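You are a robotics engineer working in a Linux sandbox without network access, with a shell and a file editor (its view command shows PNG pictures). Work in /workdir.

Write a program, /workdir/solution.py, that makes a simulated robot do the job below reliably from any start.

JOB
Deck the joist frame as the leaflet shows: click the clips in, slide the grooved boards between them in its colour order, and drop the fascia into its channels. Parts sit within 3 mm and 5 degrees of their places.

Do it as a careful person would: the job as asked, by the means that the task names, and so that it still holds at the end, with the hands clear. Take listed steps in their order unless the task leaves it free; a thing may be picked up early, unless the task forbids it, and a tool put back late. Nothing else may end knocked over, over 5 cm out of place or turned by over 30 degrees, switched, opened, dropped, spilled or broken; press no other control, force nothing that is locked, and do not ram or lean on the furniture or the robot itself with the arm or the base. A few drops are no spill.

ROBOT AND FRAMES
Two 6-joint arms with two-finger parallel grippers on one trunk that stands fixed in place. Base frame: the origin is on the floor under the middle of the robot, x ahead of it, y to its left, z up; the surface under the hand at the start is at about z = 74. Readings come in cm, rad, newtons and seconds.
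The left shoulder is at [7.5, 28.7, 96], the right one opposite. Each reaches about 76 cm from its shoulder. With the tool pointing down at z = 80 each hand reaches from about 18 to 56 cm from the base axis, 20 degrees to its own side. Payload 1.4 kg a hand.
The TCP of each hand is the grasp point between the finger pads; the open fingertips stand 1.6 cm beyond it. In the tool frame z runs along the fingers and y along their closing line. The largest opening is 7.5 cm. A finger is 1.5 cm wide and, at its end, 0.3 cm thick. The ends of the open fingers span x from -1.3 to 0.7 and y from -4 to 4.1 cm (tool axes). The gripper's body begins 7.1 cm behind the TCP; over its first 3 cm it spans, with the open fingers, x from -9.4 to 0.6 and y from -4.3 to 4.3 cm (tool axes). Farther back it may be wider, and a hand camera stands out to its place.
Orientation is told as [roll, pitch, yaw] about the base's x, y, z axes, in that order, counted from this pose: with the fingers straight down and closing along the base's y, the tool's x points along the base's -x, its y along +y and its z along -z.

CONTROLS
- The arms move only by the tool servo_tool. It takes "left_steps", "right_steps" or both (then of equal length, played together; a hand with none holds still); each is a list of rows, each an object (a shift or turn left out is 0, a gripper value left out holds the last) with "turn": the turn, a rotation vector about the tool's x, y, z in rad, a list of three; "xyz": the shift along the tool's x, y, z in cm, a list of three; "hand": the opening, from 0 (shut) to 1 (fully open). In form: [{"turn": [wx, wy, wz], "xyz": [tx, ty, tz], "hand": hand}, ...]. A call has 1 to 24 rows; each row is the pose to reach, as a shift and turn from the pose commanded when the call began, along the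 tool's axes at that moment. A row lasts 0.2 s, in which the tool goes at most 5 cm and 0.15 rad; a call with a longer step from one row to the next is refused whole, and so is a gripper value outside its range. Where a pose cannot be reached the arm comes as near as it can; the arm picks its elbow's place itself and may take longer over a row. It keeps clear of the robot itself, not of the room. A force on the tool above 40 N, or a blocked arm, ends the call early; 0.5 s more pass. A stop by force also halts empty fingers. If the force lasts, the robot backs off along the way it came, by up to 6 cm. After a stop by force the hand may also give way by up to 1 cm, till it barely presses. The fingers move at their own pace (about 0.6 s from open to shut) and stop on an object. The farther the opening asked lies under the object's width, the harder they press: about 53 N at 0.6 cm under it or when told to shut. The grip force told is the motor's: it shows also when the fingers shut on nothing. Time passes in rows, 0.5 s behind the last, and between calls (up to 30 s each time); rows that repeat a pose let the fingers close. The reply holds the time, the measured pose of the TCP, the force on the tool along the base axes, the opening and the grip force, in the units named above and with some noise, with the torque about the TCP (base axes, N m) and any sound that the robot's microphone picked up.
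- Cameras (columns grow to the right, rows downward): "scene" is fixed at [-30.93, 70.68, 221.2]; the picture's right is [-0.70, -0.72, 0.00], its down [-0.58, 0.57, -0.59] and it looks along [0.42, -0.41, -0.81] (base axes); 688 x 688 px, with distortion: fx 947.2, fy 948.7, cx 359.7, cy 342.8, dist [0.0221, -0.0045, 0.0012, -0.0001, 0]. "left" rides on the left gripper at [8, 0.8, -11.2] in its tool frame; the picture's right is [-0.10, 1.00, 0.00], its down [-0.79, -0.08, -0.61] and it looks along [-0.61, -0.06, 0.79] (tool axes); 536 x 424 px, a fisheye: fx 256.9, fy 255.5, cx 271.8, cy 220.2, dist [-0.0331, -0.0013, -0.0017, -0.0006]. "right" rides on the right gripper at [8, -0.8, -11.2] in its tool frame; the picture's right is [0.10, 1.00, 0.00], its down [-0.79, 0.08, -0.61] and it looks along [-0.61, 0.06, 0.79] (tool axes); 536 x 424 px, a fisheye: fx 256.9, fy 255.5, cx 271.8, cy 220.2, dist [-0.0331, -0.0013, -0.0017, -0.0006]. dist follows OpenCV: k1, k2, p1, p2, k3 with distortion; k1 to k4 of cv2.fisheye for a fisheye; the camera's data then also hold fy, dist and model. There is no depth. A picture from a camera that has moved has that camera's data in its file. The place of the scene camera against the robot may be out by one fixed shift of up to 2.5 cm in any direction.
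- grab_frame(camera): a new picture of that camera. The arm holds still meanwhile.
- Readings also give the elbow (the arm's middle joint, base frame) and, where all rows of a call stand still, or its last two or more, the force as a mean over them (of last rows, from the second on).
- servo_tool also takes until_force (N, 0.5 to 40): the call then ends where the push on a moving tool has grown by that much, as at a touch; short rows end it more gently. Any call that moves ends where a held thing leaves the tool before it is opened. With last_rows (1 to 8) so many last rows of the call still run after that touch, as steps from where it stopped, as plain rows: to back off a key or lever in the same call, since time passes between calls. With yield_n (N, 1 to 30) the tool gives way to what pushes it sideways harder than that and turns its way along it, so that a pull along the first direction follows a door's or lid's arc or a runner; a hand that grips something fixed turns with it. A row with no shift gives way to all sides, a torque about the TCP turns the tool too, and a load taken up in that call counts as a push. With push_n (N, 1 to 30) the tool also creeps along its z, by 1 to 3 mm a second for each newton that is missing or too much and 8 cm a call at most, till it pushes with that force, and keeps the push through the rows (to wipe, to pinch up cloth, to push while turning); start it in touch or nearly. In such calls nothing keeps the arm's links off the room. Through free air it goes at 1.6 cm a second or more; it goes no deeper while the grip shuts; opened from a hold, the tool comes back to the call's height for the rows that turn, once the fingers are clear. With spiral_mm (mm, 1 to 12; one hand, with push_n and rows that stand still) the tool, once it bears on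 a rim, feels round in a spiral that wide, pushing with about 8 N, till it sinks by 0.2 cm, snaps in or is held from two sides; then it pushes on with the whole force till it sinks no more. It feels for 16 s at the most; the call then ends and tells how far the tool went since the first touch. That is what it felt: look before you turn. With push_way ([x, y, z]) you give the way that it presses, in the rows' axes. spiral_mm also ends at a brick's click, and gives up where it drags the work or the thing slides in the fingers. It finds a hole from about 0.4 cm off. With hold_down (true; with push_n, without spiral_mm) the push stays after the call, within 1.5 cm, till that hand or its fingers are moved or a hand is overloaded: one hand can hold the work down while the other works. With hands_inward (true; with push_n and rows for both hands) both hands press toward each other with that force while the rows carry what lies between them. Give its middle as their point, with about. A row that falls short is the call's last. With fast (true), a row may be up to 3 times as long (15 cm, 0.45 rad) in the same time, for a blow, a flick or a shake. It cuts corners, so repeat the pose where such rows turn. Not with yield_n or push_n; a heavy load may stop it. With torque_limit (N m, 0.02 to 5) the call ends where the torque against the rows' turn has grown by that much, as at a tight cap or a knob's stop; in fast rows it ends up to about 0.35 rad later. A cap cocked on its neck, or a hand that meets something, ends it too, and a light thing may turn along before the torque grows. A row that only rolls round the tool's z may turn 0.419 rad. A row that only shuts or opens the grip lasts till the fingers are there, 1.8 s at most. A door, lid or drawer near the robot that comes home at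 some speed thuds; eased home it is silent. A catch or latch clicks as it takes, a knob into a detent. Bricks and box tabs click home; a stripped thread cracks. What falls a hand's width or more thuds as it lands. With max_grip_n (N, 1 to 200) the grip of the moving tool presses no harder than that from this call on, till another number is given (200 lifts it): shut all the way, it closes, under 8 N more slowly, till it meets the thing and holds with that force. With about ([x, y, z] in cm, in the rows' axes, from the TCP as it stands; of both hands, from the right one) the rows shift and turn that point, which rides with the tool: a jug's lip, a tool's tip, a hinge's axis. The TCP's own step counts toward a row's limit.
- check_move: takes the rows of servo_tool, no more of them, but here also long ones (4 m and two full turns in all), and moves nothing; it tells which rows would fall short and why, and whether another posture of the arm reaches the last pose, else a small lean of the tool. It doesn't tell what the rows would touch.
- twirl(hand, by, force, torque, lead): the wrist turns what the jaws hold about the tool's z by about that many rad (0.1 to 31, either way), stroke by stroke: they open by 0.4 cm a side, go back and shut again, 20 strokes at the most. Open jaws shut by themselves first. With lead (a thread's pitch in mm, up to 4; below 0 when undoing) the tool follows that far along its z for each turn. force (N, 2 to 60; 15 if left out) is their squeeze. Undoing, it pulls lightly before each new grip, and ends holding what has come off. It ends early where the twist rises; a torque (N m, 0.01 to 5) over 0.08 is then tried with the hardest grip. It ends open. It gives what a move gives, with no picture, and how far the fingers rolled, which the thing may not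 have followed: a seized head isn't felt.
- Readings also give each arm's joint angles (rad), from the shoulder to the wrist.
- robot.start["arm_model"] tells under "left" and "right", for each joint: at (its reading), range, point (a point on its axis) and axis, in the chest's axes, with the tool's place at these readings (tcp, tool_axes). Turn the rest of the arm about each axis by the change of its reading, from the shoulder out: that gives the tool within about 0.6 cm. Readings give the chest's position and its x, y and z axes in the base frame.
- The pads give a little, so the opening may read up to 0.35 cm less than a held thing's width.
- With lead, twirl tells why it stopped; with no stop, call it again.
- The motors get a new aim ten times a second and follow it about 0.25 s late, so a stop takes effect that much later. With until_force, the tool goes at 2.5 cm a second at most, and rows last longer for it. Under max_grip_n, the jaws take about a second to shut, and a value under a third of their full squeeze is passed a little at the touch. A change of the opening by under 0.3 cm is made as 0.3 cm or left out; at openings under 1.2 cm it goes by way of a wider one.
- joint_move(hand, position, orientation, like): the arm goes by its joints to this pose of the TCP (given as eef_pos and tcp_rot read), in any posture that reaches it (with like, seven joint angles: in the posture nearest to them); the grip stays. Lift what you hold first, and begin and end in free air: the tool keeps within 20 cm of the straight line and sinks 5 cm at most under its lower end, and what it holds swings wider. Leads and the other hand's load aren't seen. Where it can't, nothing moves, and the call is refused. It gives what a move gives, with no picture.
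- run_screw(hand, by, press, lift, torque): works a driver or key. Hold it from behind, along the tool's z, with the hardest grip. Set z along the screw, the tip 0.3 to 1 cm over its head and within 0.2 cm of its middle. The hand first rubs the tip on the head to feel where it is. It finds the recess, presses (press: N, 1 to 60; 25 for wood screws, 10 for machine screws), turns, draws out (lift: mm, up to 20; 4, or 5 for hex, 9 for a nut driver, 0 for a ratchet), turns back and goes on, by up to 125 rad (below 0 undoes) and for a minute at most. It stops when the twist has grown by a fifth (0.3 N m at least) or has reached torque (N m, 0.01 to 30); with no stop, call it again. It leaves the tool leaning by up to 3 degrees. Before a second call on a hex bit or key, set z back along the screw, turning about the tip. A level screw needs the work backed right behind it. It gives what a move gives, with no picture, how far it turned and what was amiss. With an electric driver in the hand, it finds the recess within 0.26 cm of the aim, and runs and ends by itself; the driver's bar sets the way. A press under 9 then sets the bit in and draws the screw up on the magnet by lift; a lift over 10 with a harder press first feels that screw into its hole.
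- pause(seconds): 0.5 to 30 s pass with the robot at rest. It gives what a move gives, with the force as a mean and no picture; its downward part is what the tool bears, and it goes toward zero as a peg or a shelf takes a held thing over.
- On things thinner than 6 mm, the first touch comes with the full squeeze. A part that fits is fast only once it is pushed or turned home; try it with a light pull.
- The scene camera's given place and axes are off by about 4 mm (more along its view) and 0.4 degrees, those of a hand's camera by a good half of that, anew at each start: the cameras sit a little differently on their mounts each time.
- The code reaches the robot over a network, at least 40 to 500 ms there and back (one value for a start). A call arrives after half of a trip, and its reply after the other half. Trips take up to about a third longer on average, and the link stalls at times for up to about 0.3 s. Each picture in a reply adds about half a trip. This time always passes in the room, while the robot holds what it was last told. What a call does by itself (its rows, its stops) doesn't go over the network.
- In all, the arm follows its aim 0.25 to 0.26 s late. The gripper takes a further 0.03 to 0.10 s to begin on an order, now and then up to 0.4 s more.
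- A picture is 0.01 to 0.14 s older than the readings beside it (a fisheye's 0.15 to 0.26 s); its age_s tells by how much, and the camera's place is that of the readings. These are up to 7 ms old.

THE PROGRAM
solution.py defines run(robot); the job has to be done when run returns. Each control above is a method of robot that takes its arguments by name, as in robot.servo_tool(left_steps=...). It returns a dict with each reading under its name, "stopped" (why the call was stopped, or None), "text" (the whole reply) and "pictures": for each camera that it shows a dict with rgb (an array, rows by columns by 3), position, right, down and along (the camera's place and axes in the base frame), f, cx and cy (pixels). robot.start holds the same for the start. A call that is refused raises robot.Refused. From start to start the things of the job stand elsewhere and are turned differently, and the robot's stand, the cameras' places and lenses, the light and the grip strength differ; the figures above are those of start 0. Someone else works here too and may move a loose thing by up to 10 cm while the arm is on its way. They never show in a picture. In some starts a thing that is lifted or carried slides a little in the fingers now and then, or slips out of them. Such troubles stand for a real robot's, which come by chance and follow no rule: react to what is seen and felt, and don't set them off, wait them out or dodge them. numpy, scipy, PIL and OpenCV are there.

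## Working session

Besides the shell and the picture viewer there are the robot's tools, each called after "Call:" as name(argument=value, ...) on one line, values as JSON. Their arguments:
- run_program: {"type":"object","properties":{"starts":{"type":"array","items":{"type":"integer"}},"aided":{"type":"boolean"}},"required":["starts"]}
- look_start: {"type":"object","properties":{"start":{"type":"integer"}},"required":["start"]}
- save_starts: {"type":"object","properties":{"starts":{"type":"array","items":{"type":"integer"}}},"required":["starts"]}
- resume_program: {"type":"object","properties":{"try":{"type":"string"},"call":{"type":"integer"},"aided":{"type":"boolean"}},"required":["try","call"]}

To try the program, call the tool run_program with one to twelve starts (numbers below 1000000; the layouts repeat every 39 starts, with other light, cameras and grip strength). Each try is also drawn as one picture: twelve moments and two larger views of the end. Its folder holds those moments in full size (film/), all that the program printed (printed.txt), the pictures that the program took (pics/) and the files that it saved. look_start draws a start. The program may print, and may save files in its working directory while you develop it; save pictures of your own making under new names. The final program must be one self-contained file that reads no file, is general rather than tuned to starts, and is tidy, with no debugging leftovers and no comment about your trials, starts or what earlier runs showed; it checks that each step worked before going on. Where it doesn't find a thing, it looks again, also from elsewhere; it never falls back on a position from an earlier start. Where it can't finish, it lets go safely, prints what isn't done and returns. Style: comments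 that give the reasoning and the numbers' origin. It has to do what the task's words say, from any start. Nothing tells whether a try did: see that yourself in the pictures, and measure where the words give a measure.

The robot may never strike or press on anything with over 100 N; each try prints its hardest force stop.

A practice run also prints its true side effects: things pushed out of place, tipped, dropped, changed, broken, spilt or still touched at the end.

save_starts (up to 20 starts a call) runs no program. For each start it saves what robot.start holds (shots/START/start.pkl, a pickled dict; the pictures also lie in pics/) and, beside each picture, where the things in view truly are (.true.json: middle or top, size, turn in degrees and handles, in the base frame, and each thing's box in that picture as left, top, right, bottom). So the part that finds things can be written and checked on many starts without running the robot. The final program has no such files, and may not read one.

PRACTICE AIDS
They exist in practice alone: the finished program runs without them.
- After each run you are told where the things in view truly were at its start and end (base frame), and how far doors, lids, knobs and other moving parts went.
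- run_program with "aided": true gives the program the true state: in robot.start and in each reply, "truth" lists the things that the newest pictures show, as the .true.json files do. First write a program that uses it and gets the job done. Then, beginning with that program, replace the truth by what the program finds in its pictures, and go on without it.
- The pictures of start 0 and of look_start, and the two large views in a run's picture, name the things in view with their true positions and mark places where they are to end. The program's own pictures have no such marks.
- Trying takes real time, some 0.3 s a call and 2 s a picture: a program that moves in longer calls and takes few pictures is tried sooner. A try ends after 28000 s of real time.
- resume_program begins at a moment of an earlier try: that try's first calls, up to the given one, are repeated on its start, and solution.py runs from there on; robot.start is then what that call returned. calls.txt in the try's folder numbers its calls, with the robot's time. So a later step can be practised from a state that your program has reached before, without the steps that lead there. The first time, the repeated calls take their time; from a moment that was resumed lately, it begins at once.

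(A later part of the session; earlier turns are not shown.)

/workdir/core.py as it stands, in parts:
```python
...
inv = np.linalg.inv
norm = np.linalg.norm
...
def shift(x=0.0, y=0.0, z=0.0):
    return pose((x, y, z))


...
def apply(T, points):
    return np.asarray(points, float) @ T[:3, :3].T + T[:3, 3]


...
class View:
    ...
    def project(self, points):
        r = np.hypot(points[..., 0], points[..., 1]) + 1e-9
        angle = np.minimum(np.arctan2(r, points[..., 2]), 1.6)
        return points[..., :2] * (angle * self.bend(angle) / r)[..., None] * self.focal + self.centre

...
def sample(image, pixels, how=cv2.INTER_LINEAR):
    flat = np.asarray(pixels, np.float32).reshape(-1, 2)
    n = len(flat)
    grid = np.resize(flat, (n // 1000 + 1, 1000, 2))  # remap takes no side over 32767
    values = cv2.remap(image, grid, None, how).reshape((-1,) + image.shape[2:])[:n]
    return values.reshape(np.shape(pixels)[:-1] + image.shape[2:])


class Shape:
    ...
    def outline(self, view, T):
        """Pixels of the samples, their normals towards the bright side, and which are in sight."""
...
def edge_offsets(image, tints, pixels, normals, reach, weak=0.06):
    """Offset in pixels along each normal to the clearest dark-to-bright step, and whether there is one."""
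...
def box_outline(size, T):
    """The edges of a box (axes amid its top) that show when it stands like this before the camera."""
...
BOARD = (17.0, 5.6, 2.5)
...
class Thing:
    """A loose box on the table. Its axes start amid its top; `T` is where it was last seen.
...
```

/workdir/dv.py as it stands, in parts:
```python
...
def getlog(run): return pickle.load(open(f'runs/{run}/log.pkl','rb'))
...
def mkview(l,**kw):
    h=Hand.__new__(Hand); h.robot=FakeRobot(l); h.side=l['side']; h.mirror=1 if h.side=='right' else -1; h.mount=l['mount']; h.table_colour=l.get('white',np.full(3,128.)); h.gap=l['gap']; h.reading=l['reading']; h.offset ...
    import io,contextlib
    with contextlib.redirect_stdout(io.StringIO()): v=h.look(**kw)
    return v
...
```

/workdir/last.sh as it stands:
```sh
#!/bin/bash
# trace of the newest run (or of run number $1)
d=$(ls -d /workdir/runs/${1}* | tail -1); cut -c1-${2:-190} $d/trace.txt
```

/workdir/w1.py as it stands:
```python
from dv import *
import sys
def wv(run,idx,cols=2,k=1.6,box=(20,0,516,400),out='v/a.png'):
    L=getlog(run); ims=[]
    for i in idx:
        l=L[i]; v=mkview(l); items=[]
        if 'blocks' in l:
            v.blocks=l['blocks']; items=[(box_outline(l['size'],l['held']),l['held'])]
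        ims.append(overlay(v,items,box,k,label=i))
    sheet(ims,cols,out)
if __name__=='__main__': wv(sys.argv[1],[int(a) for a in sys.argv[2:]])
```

Call:
resume_program(try="014_start4", call=247, aided=true)

```text
start 4: the program ran to its end; ended at 479 s after 75 calls; force stops 0; side effects: deck beige is still touched; picture: runs/016_start4/film.png
truly, at the start (base frame, cm): grey grooved board middle [55.1, 32.5, 75.2], turned -78.0 degrees; beige grooved board middle [64.8, 42.7, 75.2], turned -98.0 degrees; red grooved board middle [35.0, 32.4, 75.2], turned -1.0 degrees; white fascia board middle [27.4, -7.6, 77.7], turned -90.0 degrees; black deck clip middle [49.3, -16.4, 76.6], turned -79.0 degrees; black deck clip middle [50.1, -20.2, 76.6], turned -79.0 degrees; black deck clip middle [50.8, -23.9, 76.6], turned -79.0 degrees; black deck clip middle [51.6, -27.6, 76.6], turned -79.0 degrees; black deck clip middle [54.2, -15.5, 76.6], turned -79.0 degrees; black deck clip middle [55.0, -19.2, 76.6], turned -79.0 degrees; black deck clip middle [55.7, -22.9, 76.6], turned -79.0 degrees; black deck clip middle [56.5, -26.6, 76.6], turned -79.0 degrees; folded blue t-shirt middle [44.7, -55.2, 77.1], turned -89.0 degrees; folded blue t-shirt middle [45.0, -54.8, 75.0], turned -91.0 degrees
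truly, at the end (base frame, cm): grey grooved board middle [53.3, 16.4, 80.2], turned -90.0 degrees; beige grooved board middle [38.6, 10.2, 79.3], turned -96.0 degrees; red grooved board middle [35.0, 32.4, 75.2], turned -1.0 degrees; white fascia board middle [29.4, -17.1, 77.7], turned -90.0 degrees; black deck clip middle [58.2, 19.6, 79.6], turned -90.0 degrees; black deck clip middle [58.2, 13.2, 79.6], turned -90.0 degrees; black deck clip middle [58.2, 6.8, 79.6], turned -91.0 degrees; black deck clip middle [58.2, 0.4, 79.6], turned -90.0 degrees; black deck clip middle [48.2, 19.6, 79.6], turned -90.0 degrees; black deck clip middle [48.2, 13.2, 79.6], turned -91.0 degrees; black deck clip middle [48.2, 6.8, 79.6], turned -90.0 degrees; black deck clip middle [48.2, 0.4, 79.6], turned -89.0 degrees; clip holder middle [52.0, -21.7, 75.0], turned -79.0 degrees; deck leaflet middle [80.0, 5.6, 87.3], turned -89.0 degrees
   ~~~^^^^^^^^^^^^^^^^^
  File "solution.py", line 1559, in job
    d=Decker(room,b,l); h=d.feed(); d.push_home(h)
                          ~~~~~~^^
  File "solution.py", line 1470, in feed
    self.line_up(NOSE_FAR, 0.35, 2.2)
    ~~~~~~~~~~~~^^^^^^^^^^^^^^^^^^^^^
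  File "solution.py", line 1444, in line_up
    if np.all(np.abs(self.watch() - (nose, 0, above)) < (0.3, 0.12, 0.2)):
                     ~~~~~~~~~~^^
  File "solution.py", line 1435, in watch
    raise Setback(f'the {self.board.name} does not show in the fingers')
<run_path>.Setback: the beige board does not show in the fingers

 28 pics 160s
```

```bash
cd /workdir && ./last.sh 016 170 | grep -v '^   pic\|^   frame' | sed -n '8,200p' | head -130
```

```text
   at [54.98 32.26 76.5 ] [ 0.    0.   11.81] twist [-1.01 -2.12 -0.78]
   l t=381.3 n=5 at [48.22 30.96 76.2 ] lag [0.19 0.11 0.11] F [ 0.4 -0.3  1. ] gap 7.09/0  
  grasp off [-0.05  0.11  0.01] [ 0.3  -0.16 -0.06]
   l t=382.7 n=3 at [48.21 30.98 76.13] lag [0.18 0.13 0.04] F [ 0.7 -0.7  1.3] gap 5.56/52  
   l t=384.1 n=4 at [47.43 30.98 77.97] lag [-0.6   0.13 -1.12] F [ 0.  -0.3 -1.7] gap 5.56/52  
   l t=387.7 n=15 at [29.49 16.58 84.12] lag [-0.08  0.29 -0.08] F [ 0.7 -0.7 -0.2] gap 5.56/52  
POST 0.058 apart 7.0 [ -6. -19.  13.] lean 20 yaw 0
   r t=394.8 n=13 at [47.42 -2.81 92.01] lag [ 0.16 -0.12  0.01] F [ 0.  -1.3  0. ] gap 1.46/0  
   watch 0.88/66 off [ 0.17  0.14 -0.35] [-0.27  0.49  0.77]
  nose [-8.31  0.46  2.06] [0.21 2.12 0.47]
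   l t=396.5 n=4 at [30.11 16.32 81.92] lag [-0.36  0.36 -0.15] F [-0.7  0.4 -1.2] gap 5.56/52  
   l t=397.5 n=2 at [30.23 16.2  81.78] lag [-0.54  0.39 -0.39] F [-0.7  0.1 -1. ] gap 5.56/52  
  nose [-7.48  0.06  0.21] [0.17 0.28 0.38]
   watch 0.86/79 off [ 0.03  0.04 -0.01] [ 0.18 -0.05  0.05]
  nose [-7.45  0.12  0.21] [0.36 0.23 0.43]
   l t=398.9 n=2 at [30.48 16.17 81.96] lag [-0.42  0.34 -0.44] F [ 1.1 -1.1 -2.8] gap 5.56/52  
   l t=399.9 n=2 at [30.46 16.18 81.99] lag [-0.32  0.28 -0.45] F [ 0.6 -0.5 -2.7] gap 5.56/52  
  nose [-7.2  -0.08  0.5 ] [ 0.2  -0.06 -0.18]
   watch 0.93/80 off [-0.   -0.03 -0.04] [ 0.03 -0.23 -0.54]
  nose [-7.2  -0.18  0.49] [ 0.24 -0.29 -0.73]
   l t=401.2 n=2 at [30.3  16.29 82.05] lag [-0.39  0.39 -0.48] F [-0.5  0.4 -1.3] gap 5.56/52  
  nose [-7.36  0.03  0.51] [ 0.17 -0.17 -0.34]
   watch 0.90/79 off [-0.    0.   -0.02] [ 0.01 -0.06 -0.11]
  nose [-7.36  0.01  0.5 ] [ 0.18 -0.22 -0.45]
   l t=403.0 n=4 at [31.47 16.32 82.12] lag [-0.42  0.42 -0.41] F [-0.4  0.9 -1. ] gap 5.56/52  
  nose [-6.19  0.18  0.62] [ 0.11 -0.39  0.05]
   watch 0.96/81 off [0.03 0.07 0.  ] [ 0.15  0.08 -0.23]
  nose [-6.16  0.22  0.61] [ 0.26 -0.31 -0.17]
   l t=404.6 n=3 at [31.56 16.31 81.34] lag [-0.33  0.41 -0.29] F [ 0.1 -0.4 -0.7] gap 5.56/52  
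  nose [-6.08  0.2  -0.25] [ 0.49 -0.02 -0.23]
   watch 0.99/78 off [-0.02 -0.03  0.05] [ 0.13 -0.07  0.06]
  nose [-6.1   0.19 -0.19] [ 0.61 -0.09 -0.17]
   l t=406.6 n=5 at [33.41 16.43 81.18] lag [-0.48  0.53 -0.45] F [-1.4  0.2 -1.1] gap 5.56/52  
  nose [-4.24  0.37 -0.31] [ 0.66 -0.26  0.08]
   watch 0.93/76 off [ 0.07 -0.02  0.02] [0.22 0.28 0.53]
  nose [-4.18  0.45 -0.33] [0.88 0.02 0.62]
   l t=409.2 n=8 at [39.15 16.36 81.04] lag [-0.84  0.7  -0.66] F [-2.1  1.8 -1. ] gap 5.56/52  
   l t=410.1 n=2 at [39.19 16.37 81.06] lag [-1.16  0.87 -0.85] F [-0.2  0.6 -0.9] gap 5.56/52  
  nose [ 1.65  0.17 -0.09] [ 0.22 -1.3  -0.06]
   watch 0.89/89 off [0.11 0.14 0.06] [-0.12  0.27  0.02]
  nose [ 1.75  0.31 -0.06] [ 0.1  -1.03 -0.04]
   l t=411.5 n=2 at [39.21 16.27 81.04] lag [-1.34  1.09 -0.95] F [ 0.1  1.3 -2. ] gap 5.56/52  
  nose [ 1.78  0.19 -0.02] [ 0.21 -1.26 -0.12]
   watch 0.89/83 off [ 0.03  0.08 -0.06] [-0.13  0.08  0.31]
  nose [ 1.81  0.32 -0.09] [ 0.07 -1.18  0.19]
   l t=412.9 n=2 at [39.34 16.25 80.93] lag [-1.37  1.33 -1.22] F [ 1.4  0.1 -2.5] gap 5.56/52  
  nose [1.97 0.3  0.05] [ 0.44 -2.05  0.14]
   watch 0.87/84 off [ 0.04  0.07 -0.04] [-0.01  0.08  0.01]
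  nose [ 2.01  0.37 -0.01] [ 0.44 -1.97  0.16]
   l t=414.9 n=5 at [40.97 16.18 81.  ] lag [-1.64  1.26 -1.15] F [-1.5  1.6 -2.9] gap 5.56/52  
  nose [3.64 0.37 0.08] [ 0.65 -2.03  0.39]
   watch 0.72/108 off [-0.31 -0.16  0.2 ] [ 0.02 -0.78 -0.92]
  nose [3.35 0.07 0.38] [ 0.7  -2.8  -0.54]
   l t=416.5 n=3 at [41.4  16.19 81.29] lag [-1.36  1.27 -1.04] F [-1.3  1.8 -2.9] gap 5.56/52  
   watch 0.84/101 off [ 0.06 -0.08  0.09] [-0.2  -0.    0.01]
  nose [ 3.78 -0.02  0.21] [ 0.3  -0.79 -0.57]
   l t=418.5 n=5 at [42.89 16.12 81.3 ] lag [-1.47  1.2  -1.03] F [-1.9  1.5 -2.9] gap 5.56/52  
  nose [ 5.26 -0.04  0.16] [ 0.18 -0.56 -0.38]
   watch 0.83/126 off [-0.08  0.11 -0.02] [-0.11  0.08 -0.13]
  nose [5.17 0.04 0.13] [ 0.07 -0.48 -0.51]
   l t=420.3 n=3 at [43.36 15.88 81.33] lag [-1.    0.96 -1.  ] F [-1.2  1.6 -1.4] gap 6.17/0  
   l t=422.1 n=6 at [42.55 15.45 85.8 ] lag [ 0.19  0.53 -0.53] F [-0.5  0.6 -0.6] gap 6.17/0  
   l t=423.6 n=5 at [38.9  16.61 85.13] lag [ 0.17  0.31 -0.33] F [ 0.9  0.2 -0.4] gap 3.37/0  
   watch 0.94/156 off [-0.01  0.05 -0.03] [ 0.07 -0.03  0.4 ]
  laid [-3.33  6.45  2.47] [ 0.07 -0.03  0.4 ]
   l t=425.6 n=5 at [38.88 16.24 81.69] lag [ 0.12  0.25 -0.1 ] F [-1.8  0.3  1.2] gap 3.37/0  
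   l t=428.8 n=13 at [43.4  16.36 81.29] lag [-1.29  0.31 -0.27] F [-6.  -0.5  3.7] gap 3.37/0  
  pushed 35 [0.02 0.06 0.19] [0.01 1.88 0.31] [ 0.09  0.06 -0.17]
   l t=430.8 n=7 at [40.77 16.58 85.78] lag [-0.04  0.28 -0.68] F [ 0.1  0.3 -1.9] gap 3.37/0  
   watch 0.84/166 off [-0.    0.06 -0.03] [ 0.03  0.11 -0.11]
  laid [0.05 6.46 2.47] [ 0.03  0.11 -0.11]
   r t=434.4 n=13 at [ 31.15 -26.8  101.81] lag [ 0.15  0.2  -0.19] F [0.6 0.1 0.4] gap 1.46/0  
   l t=437.2 n=11 at [ 31.23  27.08 101.79] lag [ 0.23  0.08 -0.21] F [-0.6 -0.3  0.2] gap 3.37/0  
MARK grey board call 295 t 437.2
   l t=438.9 n=3 at [ 31.19  27.11 101.93] lag [ 0.19  0.11 -0.07] F [ 0.2  0.2 -1.3] gap 7.47/0  
   beige board 0.46/95 like 0.96
   beige board 0.28/78 like 0.93
   beige board 0.41/103 like 0.95
   beige board 0.53/83 like 0.96
   l t=441.5 n=7 at [ 25.45  27.15 101.91] lag [ 0.45  0.15 -0.09] F [ 0.   0.5 -0.6] gap 7.47/0  
   beige board 0.26/134 like 0.18
   beige board 0.39/134 like 0.19
   beige board 0.39/134 like 0.19
   beige board 0.39/134 like 0.19
   l t=444.5 n=9 at [ 36.17  10.22 101.75] lag [ 0.17  0.22 -0.25] F [-0.2  1.6  0. ] gap 7.47/0  
   beige board 0.99/134 like 0.99
   beige board 0.99/134 like 0.99
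   beige board 0.99/134 like 0.99
   beige board 0.98/134 like 0.99
spotted beige board [64.38 42.2  76.5 ] [ 0.    0.   -7.67]
FETCH beige board left 4 (np.float64(0.3763125622495049), 0) (np.float64(2.6321997831347597), 0)
   l t=449.7 n=20 at [57.62 43.11 82.4 ] lag [ 0.16 -0.02  0.19] F [-1.5 -0.2 -1.2] gap 7.07/0  
   beige board 0.99/134 like 0.91
   at [64.93 42.39 76.5 ] [ 0.    0.   -7.87] twist [-0.26 -2.06 -0.53]
   l t=451.4 n=5 at [57.9  43.43 79.22] lag [0.06 0.07 0.2 ] F [0.6 0.1 0.4] gap 7.07/0  
   beige board 0.96/134 like 0.74
   at [64.89 42.4  76.5 ] [ 0.    0.   -7.96] twist [-0.19 -2.05 -0.53]
   l t=453.2 n=5 at [58.15 43.44 76.26] lag [0.24 0.14 0.25] F [ 6.6  2.2 -0.8] gap 7.07/0  
  grasp off [0.16 0.06 0.08] [-0.17 -0.16 -0.29]
   l t=454.6 n=3 at [58.1  43.51 76.14] lag [0.19 0.21 0.13] F [-0.1  0.7  1.9] gap 5.56/52  
   l t=455.9 n=4 at [57.06 43.24 77.3 ] lag [-0.85 -0.06 -1.71] F [ 0.4 -0.1 -2.1] gap 5.56/52  
   l t=460.7 n=21 at [29.32 10.36 84.02] lag [-0.31  0.47 -0.24] F [ 0.1 -0.3  0.2] gap 5.56/52  
POST 0.053 apart 4.7 [ -6. -15.  13.] lean 35 yaw 20
   r t=468.0 n=13 at [47.27 -5.27 91.91] lag [ 0.01 -0.18 -0.09] F [-1.6 -0.6  0.3] gap 1.46/0  
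   watch 0.94/96 off [ 0.08  0.02 -0.33] [0.09 1.65 0.87]
  nose [-8.7   0.59  1.72] [0.81 3.42 0.63]
   l t=469.8 n=4 at [30.43  9.97 81.71] lag [-0.42  0.46 -0.42] F [ 0.   0.9 -0.2] gap 5.56/52  
   l t=470.8 n=2 at [30.45  9.97 81.73] lag [-0.52  0.49 -0.59] F [-1.2  0.3 -0.9] gap 5.56/52  
  nose [-7.4   0.05  0.33] [-0.05  0.05  0.2 ]
   watch 0.94/106 off [ 0.04  0.07 -0.04] [ 0.14 -0.29 -0.35]
  nose [-7.35  0.08  0.33] [ 0.08 -0.24 -0.15]
   l t=472.6 n=4 at [31.72  9.94 81.83] lag [-0.45  0.46 -0.49] F [-3.2  1.  -0.1] gap 5.56/52  
  nose [-6.07  0.02  0.51] [ 0.25 -0.52 -0.25]
   watch 0.98/104 off [-0.01 -0.04  0.02] [ 0.26 -0.26 -0.42]
  nose [-6.07 -0.07  0.57] [ 0.51 -0.78 -0.68]
   l t=474.2 n=3 at [31.82  9.96 81.11] lag [-0.35  0.48 -0.31] F [ 0.1 -0.1 -0.8] gap 5.56/51  
  nose [-5.97 -0.07 -0.15] [ 0.57 -0.78 -0.77]
   watch 0.91/103 off [ 1.   -0.02 -0.02] [ 0.01 -0.17 -0.16]
  nose [-4.96 -0.13 -0.13] [ 0.58 -0.95 -0.94]
   l t=476.1 n=5 at [32.   10.2  81.16] lag [-2.17  0.72 -0.26] F [-8.   2.8  3.8] gap 5.56/52  
  nose [-4.91 -0.12 -0.88] [ 1.38  1.85 -1.86]
   watch 0.86/102 off [0.07 0.05 0.24] [ 0.   -1.68  0.46]
  nose [-4.76 -0.02 -0.39] [ 1.4   0.16 -1.44]
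   l t=478.7 n=8 at [32.51 10.99 79.58] lag [-8.33  1.84 -1.9 ] F [-14.3   0.9   3.3] gap 5.56/51  
  nose [-5.1   0.14 -5.19] [ 2.76 11.6  -4.03]
   watch 0.23/71 off [0.   0.16 0.08] [-0.11 -0.84  0.45]
Traceback (most recent call last):
  File "solution.py", line 1546, in dev_run
    try: job(dev_room(robot))  #DBG
         ~~~^^^^^^^^^^^^^^^^^
```

```bash
cd /workdir && ./last.sh 016 170 | grep  '^   pic\|watch' | paste -s | sed 's/   pic/\npic/g' | cut -c1-100; python - <<'E'
from w1 import *
wv('016_start4',[7,8,24,25],2,3.2,(240,150,480,350))
E
```

```text
pic 0 left	
pic 1 left	
pic 2 right	   watch 0.88/66 off [ 0.17  0.14 -0.35] [-0.27  0.49  0.77]	
pic 3 right	   watch 0.86/79 off [ 0.03  0.04 -0.01] [ 0.18 -0.05  0.05]	
pic 4 right	   watch 0.93/80 off [-0.   -0.03 -0.04] [ 0.03 -0.23 -0.54]	
pic 5 right	   watch 0.90/79 off [-0.    0.   -0.02] [ 0.01 -0.06 -0.11]	
pic 6 right	   watch 0.96/81 off [0.03 0.07 0.  ] [ 0.15  0.08 -0.23]	
pic 7 right	   watch 0.99/78 off [-0.02 -0.03  0.05] [ 0.13 -0.07  0.06]	
pic 8 right	   watch 0.93/76 off [ 0.07 -0.02  0.02] [0.22 0.28 0.53]	
pic 9 right	   watch 0.89/89 off [0.11 0.14 0.06] [-0.12  0.27  0.02]	
pic 10 right	   watch 0.89/83 off [ 0.03  0.08 -0.06] [-0.13  0.08  0.31]	
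pic 11 right	   watch 0.87/84 off [ 0.04  0.07 -0.04] [-0.01  0.08  0.01]	
pic 12 right	   watch 0.72/108 off [-0.31 -0.16  0.2 ] [ 0.02 -0.78 -0.92]	
pic 13 right	   watch 0.84/101 off [ 0.06 -0.08  0.09] [-0.2  -0.    0.01]	
pic 14 right	   watch 0.83/126 off [-0.08  0.11 -0.02] [-0.11  0.08 -0.13]	
pic 15 right	   watch 0.94/156 off [-0.01  0.05 -0.03] [ 0.07 -0.03  0.4 ]	
pic 16 right	   watch 0.84/166 off [-0.    0.06 -0.03] [ 0.03  0.11 -0.11]	
pic 17 left	
pic 18 left	
pic 19 left	
pic 20 left	
pic 21 left	
pic 22 right	   watch 0.94/96 off [ 0.08  0.02 -0.33] [0.09 1.65 0.87]	
pic 23 right	   watch 0.94/106 off [ 0.04  0.07 -0.04] [ 0.14 -0.29 -0.35]	
pic 24 right	   watch 0.98/104 off [-0.01 -0.04  0.02] [ 0.26 -0.26 -0.42]	
pic 25 right	   watch 0.91/103 off [ 1.   -0.02 -0.02] [ 0.01 -0.17 -0.16]	
pic 26 right	   watch 0.86/102 off [0.07 0.05 0.24] [ 0.   -1.68  0.46]	
pic 27 right	   watch 0.23/71 off [0.   0.16 0.08] [-0.11 -0.84  0.45]	    if np.all(np.abs(self.wat
```

View /workdir/v/a.png

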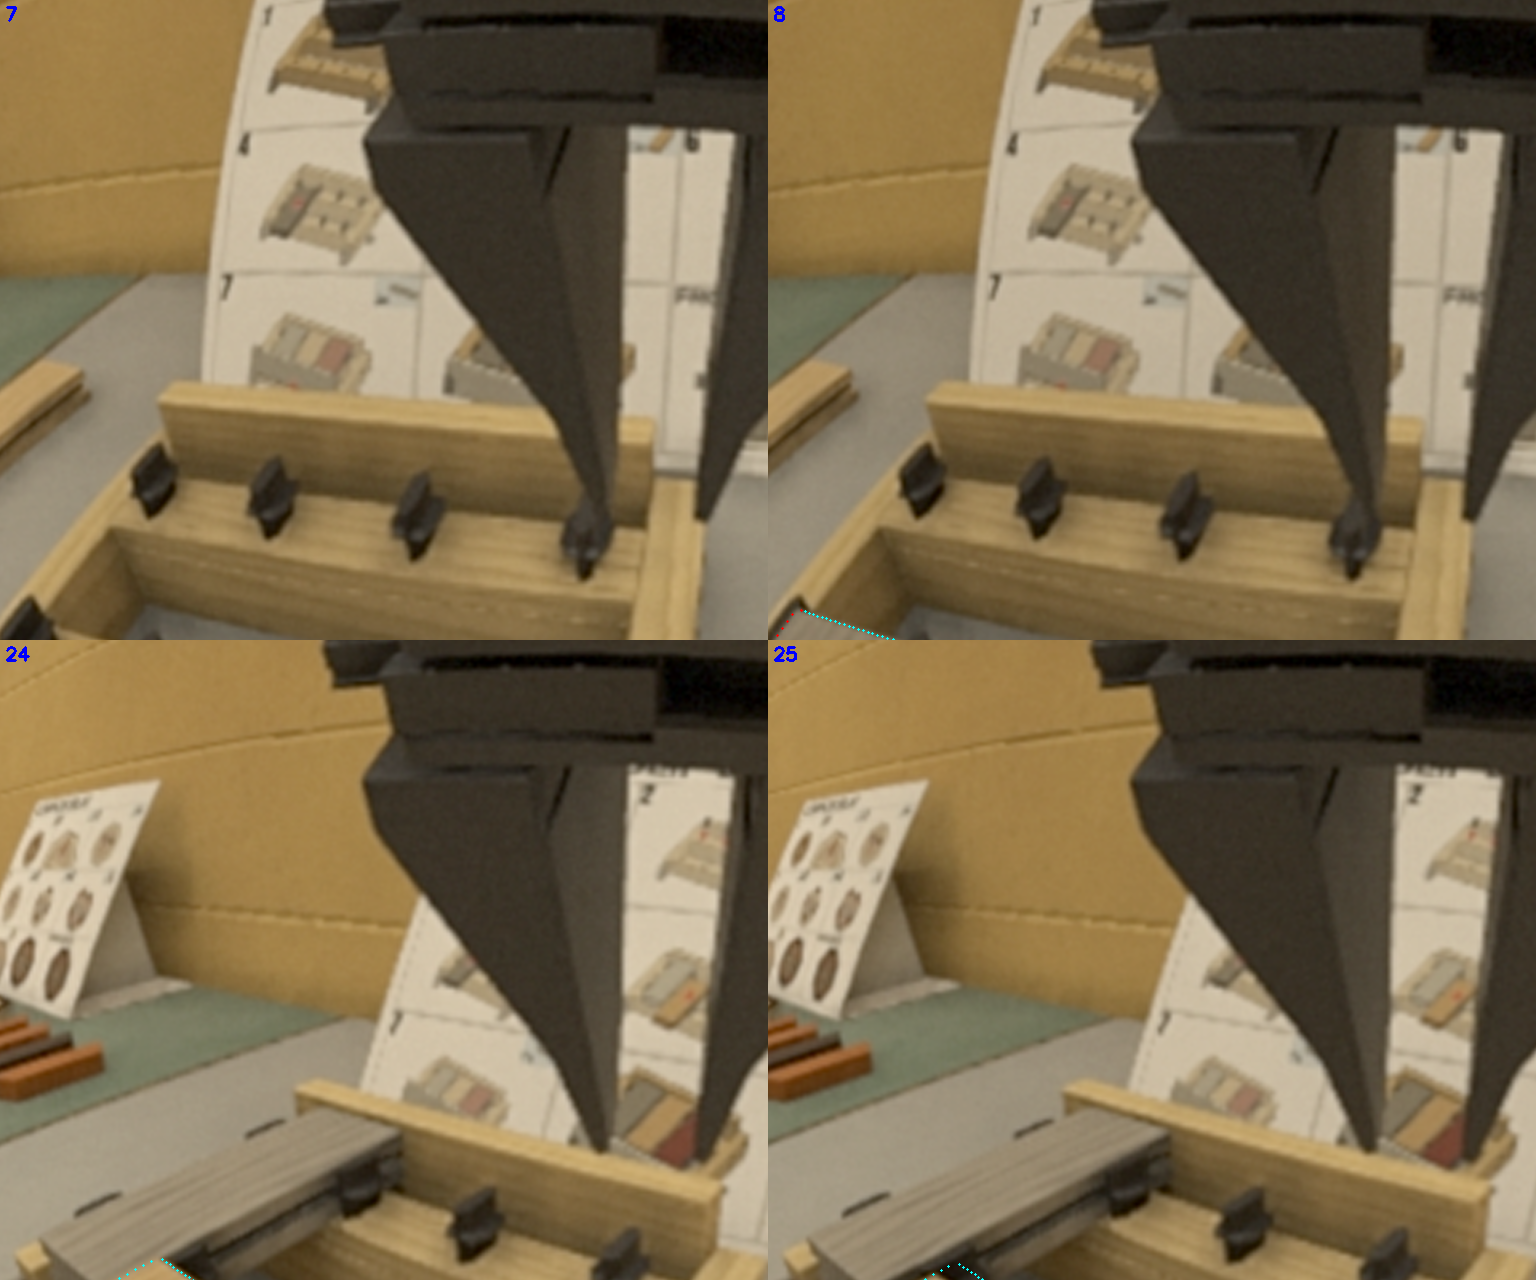

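```bash
cd /workdir && python - <<'E'
from w1 import *
wv('016_start4',[7,8,24,25],2,3.4,(335,30,525,190))
E
```

```text
(no output)
```

View /workdir/v/a.png

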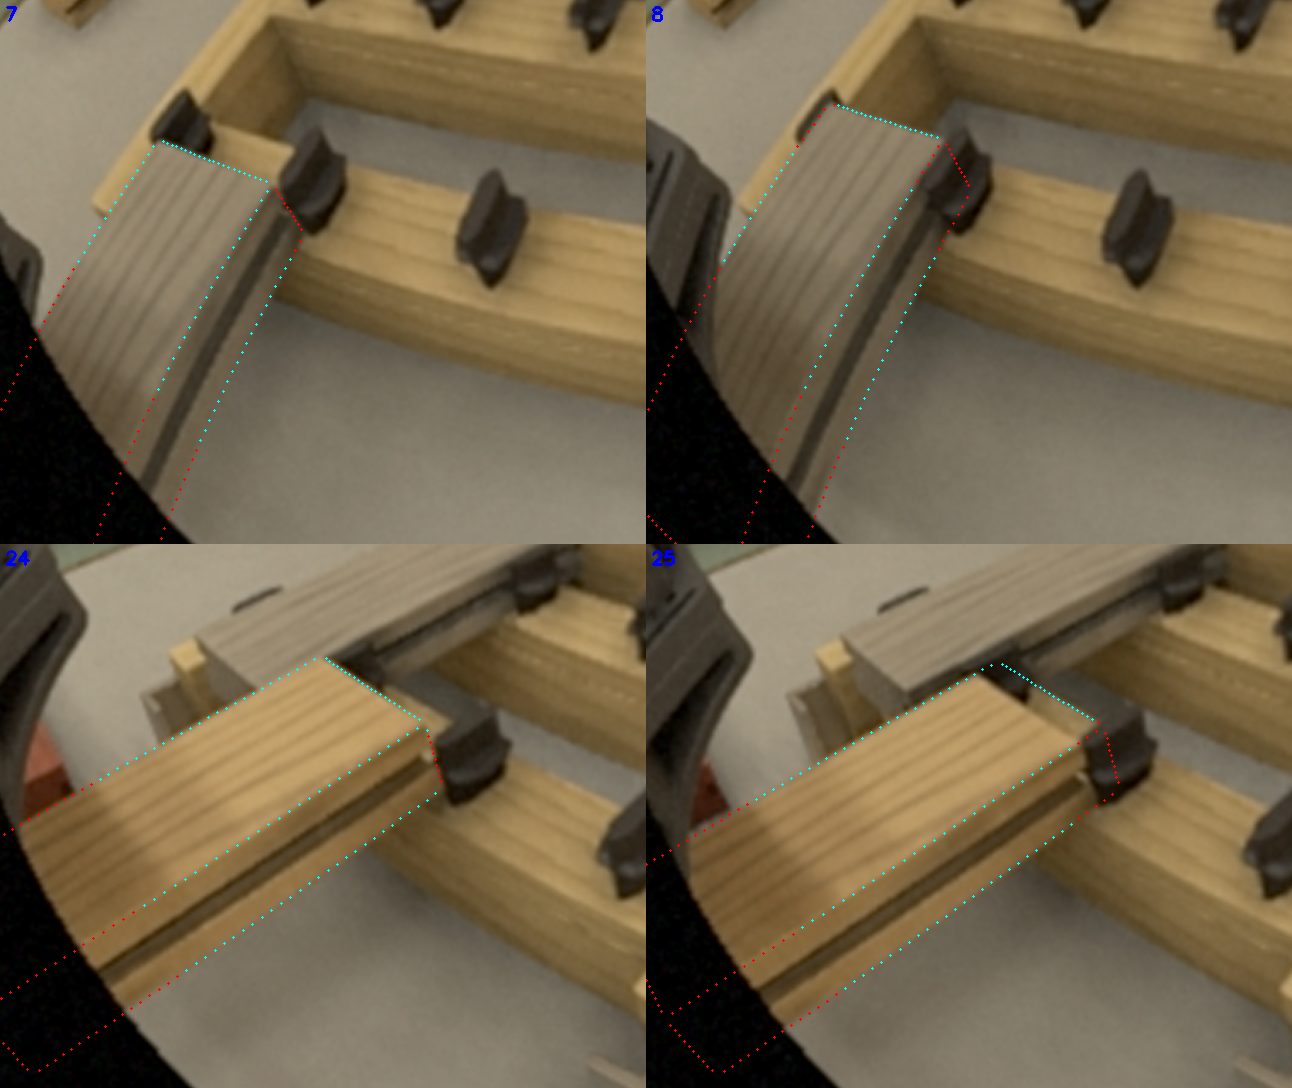

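```bash
cd /workdir && cat > w2.py <<'E'
from dv import *
L=getlog('016_start4')
def resid(i,T=None,size=BOARD):
    l=L[i]; v=mkview(l); v.blocks=l['blocks']
    T=inv(l['camera'])@T
    shape=box_outline(size,T); pixels,normals,seen=shape.outline(v,T)
    sides=[sample(v.colour,pixels+w*normals) for w in (3,-3)]; ch=sides[0]-sides[1]; ch=3*ch-2*ch.mean(1,keepdims=True)
    tints=ch/norm(ch,axis=1,keepdims=True)
    off,found=edge_offsets(v.colour,tints,pixels,normals,3)
    keys=[tuple(np.where(np.abs(a)>.5,99,p).round(2)) for p,a in zip(shape.points,shape.along)]
    for k in dict.fromkeys(keys):
        m=np.array([q==k for q in keys])&seen&found
        if m.sum()<4: continue
        s=[((v.project(apply(T,shape.points[m]+.01*ax))-pixels[m])*normals[m]).sum(1).mean()/.01 for ax in np.eye(3)]
        print(i,np.array(k),m.sum(),'off px',np.median(off[m]).round(2),'+-',off[m].std().round(2),'px/cm',np.array(s).round(1))
F=L[16]['frame']
resid(16,F@shift(.05,6.4,2.5)); resid(15,F@shift(-3.33,6.4,2.5))
for i in (22,23):
    L[i]['blocks']=L[i]['blocks'][:1]+[(L[i]['blocks'][1][0],L[i]['blocks'][1][1][:16]),(L[i]['held'],[Thing('',BOARD,0,0).box])]
    resid(i,F@shift(.05,6.4,2.5))
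for i in (7,8,24): resid(i,L[i]['camera']@L[i]['held'])
E
python w2.py
```

```text
16 [ 8.5 -2.8 99. ] 9 off px -0.43 +- 0.69 px/cm [ 3.9 -5.8 -0. ]
16 [-8.5  2.8 99. ] 7 off px 0.96 +- 0.77 px/cm [ 7.  -2.6 -0. ]
16 [-8.5 -2.8 99. ] 9 off px -1.13 +- 1.43 px/cm [ 7.9 -3.8 -0. ]
16 [ 8.5 99.   0. ] 22 off px 2.39 +- 0.09 px/cm [ 4.2 -0.   5.8]
16 [-8.5 99.   0. ] 20 off px -0.01 +- 0.23 px/cm [ 8.3 -0.   3.8]
16 [-8.5 99.  -2.5] 22 off px -0.87 +- 0.95 px/cm [ 7.8 -0.   3.2]
16 [99.   2.8  0. ] 27 off px 0.01 +- 0.54 px/cm [-0.  -4.8 -6.1]
16 [99.  -2.8  0. ] 29 off px -0.11 +- 0.17 px/cm [-0.  -6.3 -6. ]
16 [99.  -2.8 -2.5] 21 off px -0.46 +- 0.22 px/cm [-0.  -6.6 -5.5]
15 [-8.5 -2.8 99. ] 10 off px -0.91 +- 0.95 px/cm [ 8.5 -2.4 -0. ]
15 [ 8.5 99.   0. ] 22 off px -0.17 +- 0.26 px/cm [ 4.9 -0.   5.9]
15 [-8.5 99.   0. ] 14 off px -0.03 +- 0.13 px/cm [ 8.8 -0.   2.4]
15 [-8.5 99.  -2.5] 22 off px -0.06 +- 0.58 px/cm [ 8.1 -0.   1.9]
15 [99.   2.8  0. ] 25 off px -0.17 +- 0.48 px/cm [-0.  -5.  -6.3]
15 [99.  -2.8  0. ] 33 off px 0.02 +- 0.34 px/cm [-0.  -6.8 -6.5]
15 [99.  -2.8 -2.5] 30 off px -0.46 +- 0.4 px/cm [-0.  -6.9 -5.7]
22 [ 8.5 -2.8 99. ] 10 off px -0.34 +- 0.5 px/cm [ 4.4 -4.8 -0. ]
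22 [-8.5  2.8 99. ] 6 off px 0.19 +- 0.45 px/cm [ 6.5 -2.  -0. ]
22 [ 8.5 99.   0. ] 22 off px 2.19 +- 0.17 px/cm [ 3.2 -0.   5.5]
22 [-8.5 99.   0. ] 11 off px -0.15 +- 0.85 px/cm [ 6.4 -0.   3.9]
22 [99.   2.8  0. ] 29 off px -0.25 +- 0.44 px/cm [-0.  -3.2 -6.3]
22 [99.  -2.8  0. ] 27 off px 0.0 +- 0.34 px/cm [-0.  -4.2 -6.6]
22 [99.  -2.8 -2.5] 17 off px -0.68 +- 0.17 px/cm [-0.  -4.4 -6.1]
23 [ 8.5 -2.8 99. ] 10 off px -0.31 +- 0.43 px/cm [ 4.4 -4.8 -0. ]
23 [-8.5  2.8 99. ] 10 off px 0.36 +- 0.37 px/cm [ 6.5 -2.  -0. ]
23 [ 8.5 99.   0. ] 22 off px 2.24 +- 0.26 px/cm [ 3.2 -0.   5.5]
23 [-8.5 99.   0. ] 22 off px -0.03 +- 0.76 px/cm [ 6.6 -0.   4. ]
23 [-8.5 99.  -2.5] 8 off px 0.27 +- 0.97 px/cm [ 6.2 -0.   3.3]
23 [99.   2.8  0. ] 29 off px 0.11 +- 0.76 px/cm [-0.  -3.2 -6.3]
23 [99.  -2.8  0. ] 29 off px 0.3 +- 0.42 px/cm [-0.  -4.2 -6.7]
23 [99.  -2.8 -2.5] 17 off px -0.43 +- 0.47 px/cm [-0.  -4.4 -6.1]
7 [ 8.5 99.   0. ] 22 off px 0.0 +- 0.09 px/cm [ 7.7 -0.   4.4]
7 [99.   2.8  0. ] 15 off px -0.04 +- 0.61 px/cm [-0.  -5.6 -7. ]
7 [99.  -2.8  0. ] 21 off px 0.04 +- 0.2 px/cm [-0.  -7.7 -7.2]
7 [99.  -2.8 -2.5] 20 off px 0.0 +- 0.15 px/cm [-0.  -7.7 -6.3]
8 [ 8.5 99.   0. ] 21 off px 0.04 +- 0.45 px/cm [ 7.2 -0.   5. ]
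8 [99.   2.8  0. ] 14 off px -0.08 +- 0.83 px/cm [-0.  -5.6 -6.9]
8 [99.  -2.8  0. ] 21 off px 0.02 +- 0.69 px/cm [-0.  -7.6 -7. ]
8 [99.  -2.8 -2.5] 20 off px -0.04 +- 0.19 px/cm [-0.  -7.6 -6.2]
24 [ 8.5 99.   0. ] 21 off px 0.02 +- 0.16 px/cm [ 7.3 -0.   5.5]
24 [99.   2.8  0. ] 25 off px -0.01 +- 0.07 px/cm [-0.  -5.4 -8.3]
24 [99.  -2.8  0. ] 28 off px 0.0 +- 0.41 px/cm [ 0.  -7.6 -8.9]
24 [99.  -2.8 -2.5] 28 off px 0.02 +- 0.13 px/cm [ 0.  -7.8 -7.8]/workdir/w2.py:8: RuntimeWarning: invalid value encountered in divide
  tints=ch/norm(ch,axis=1,keepdims=True)
```

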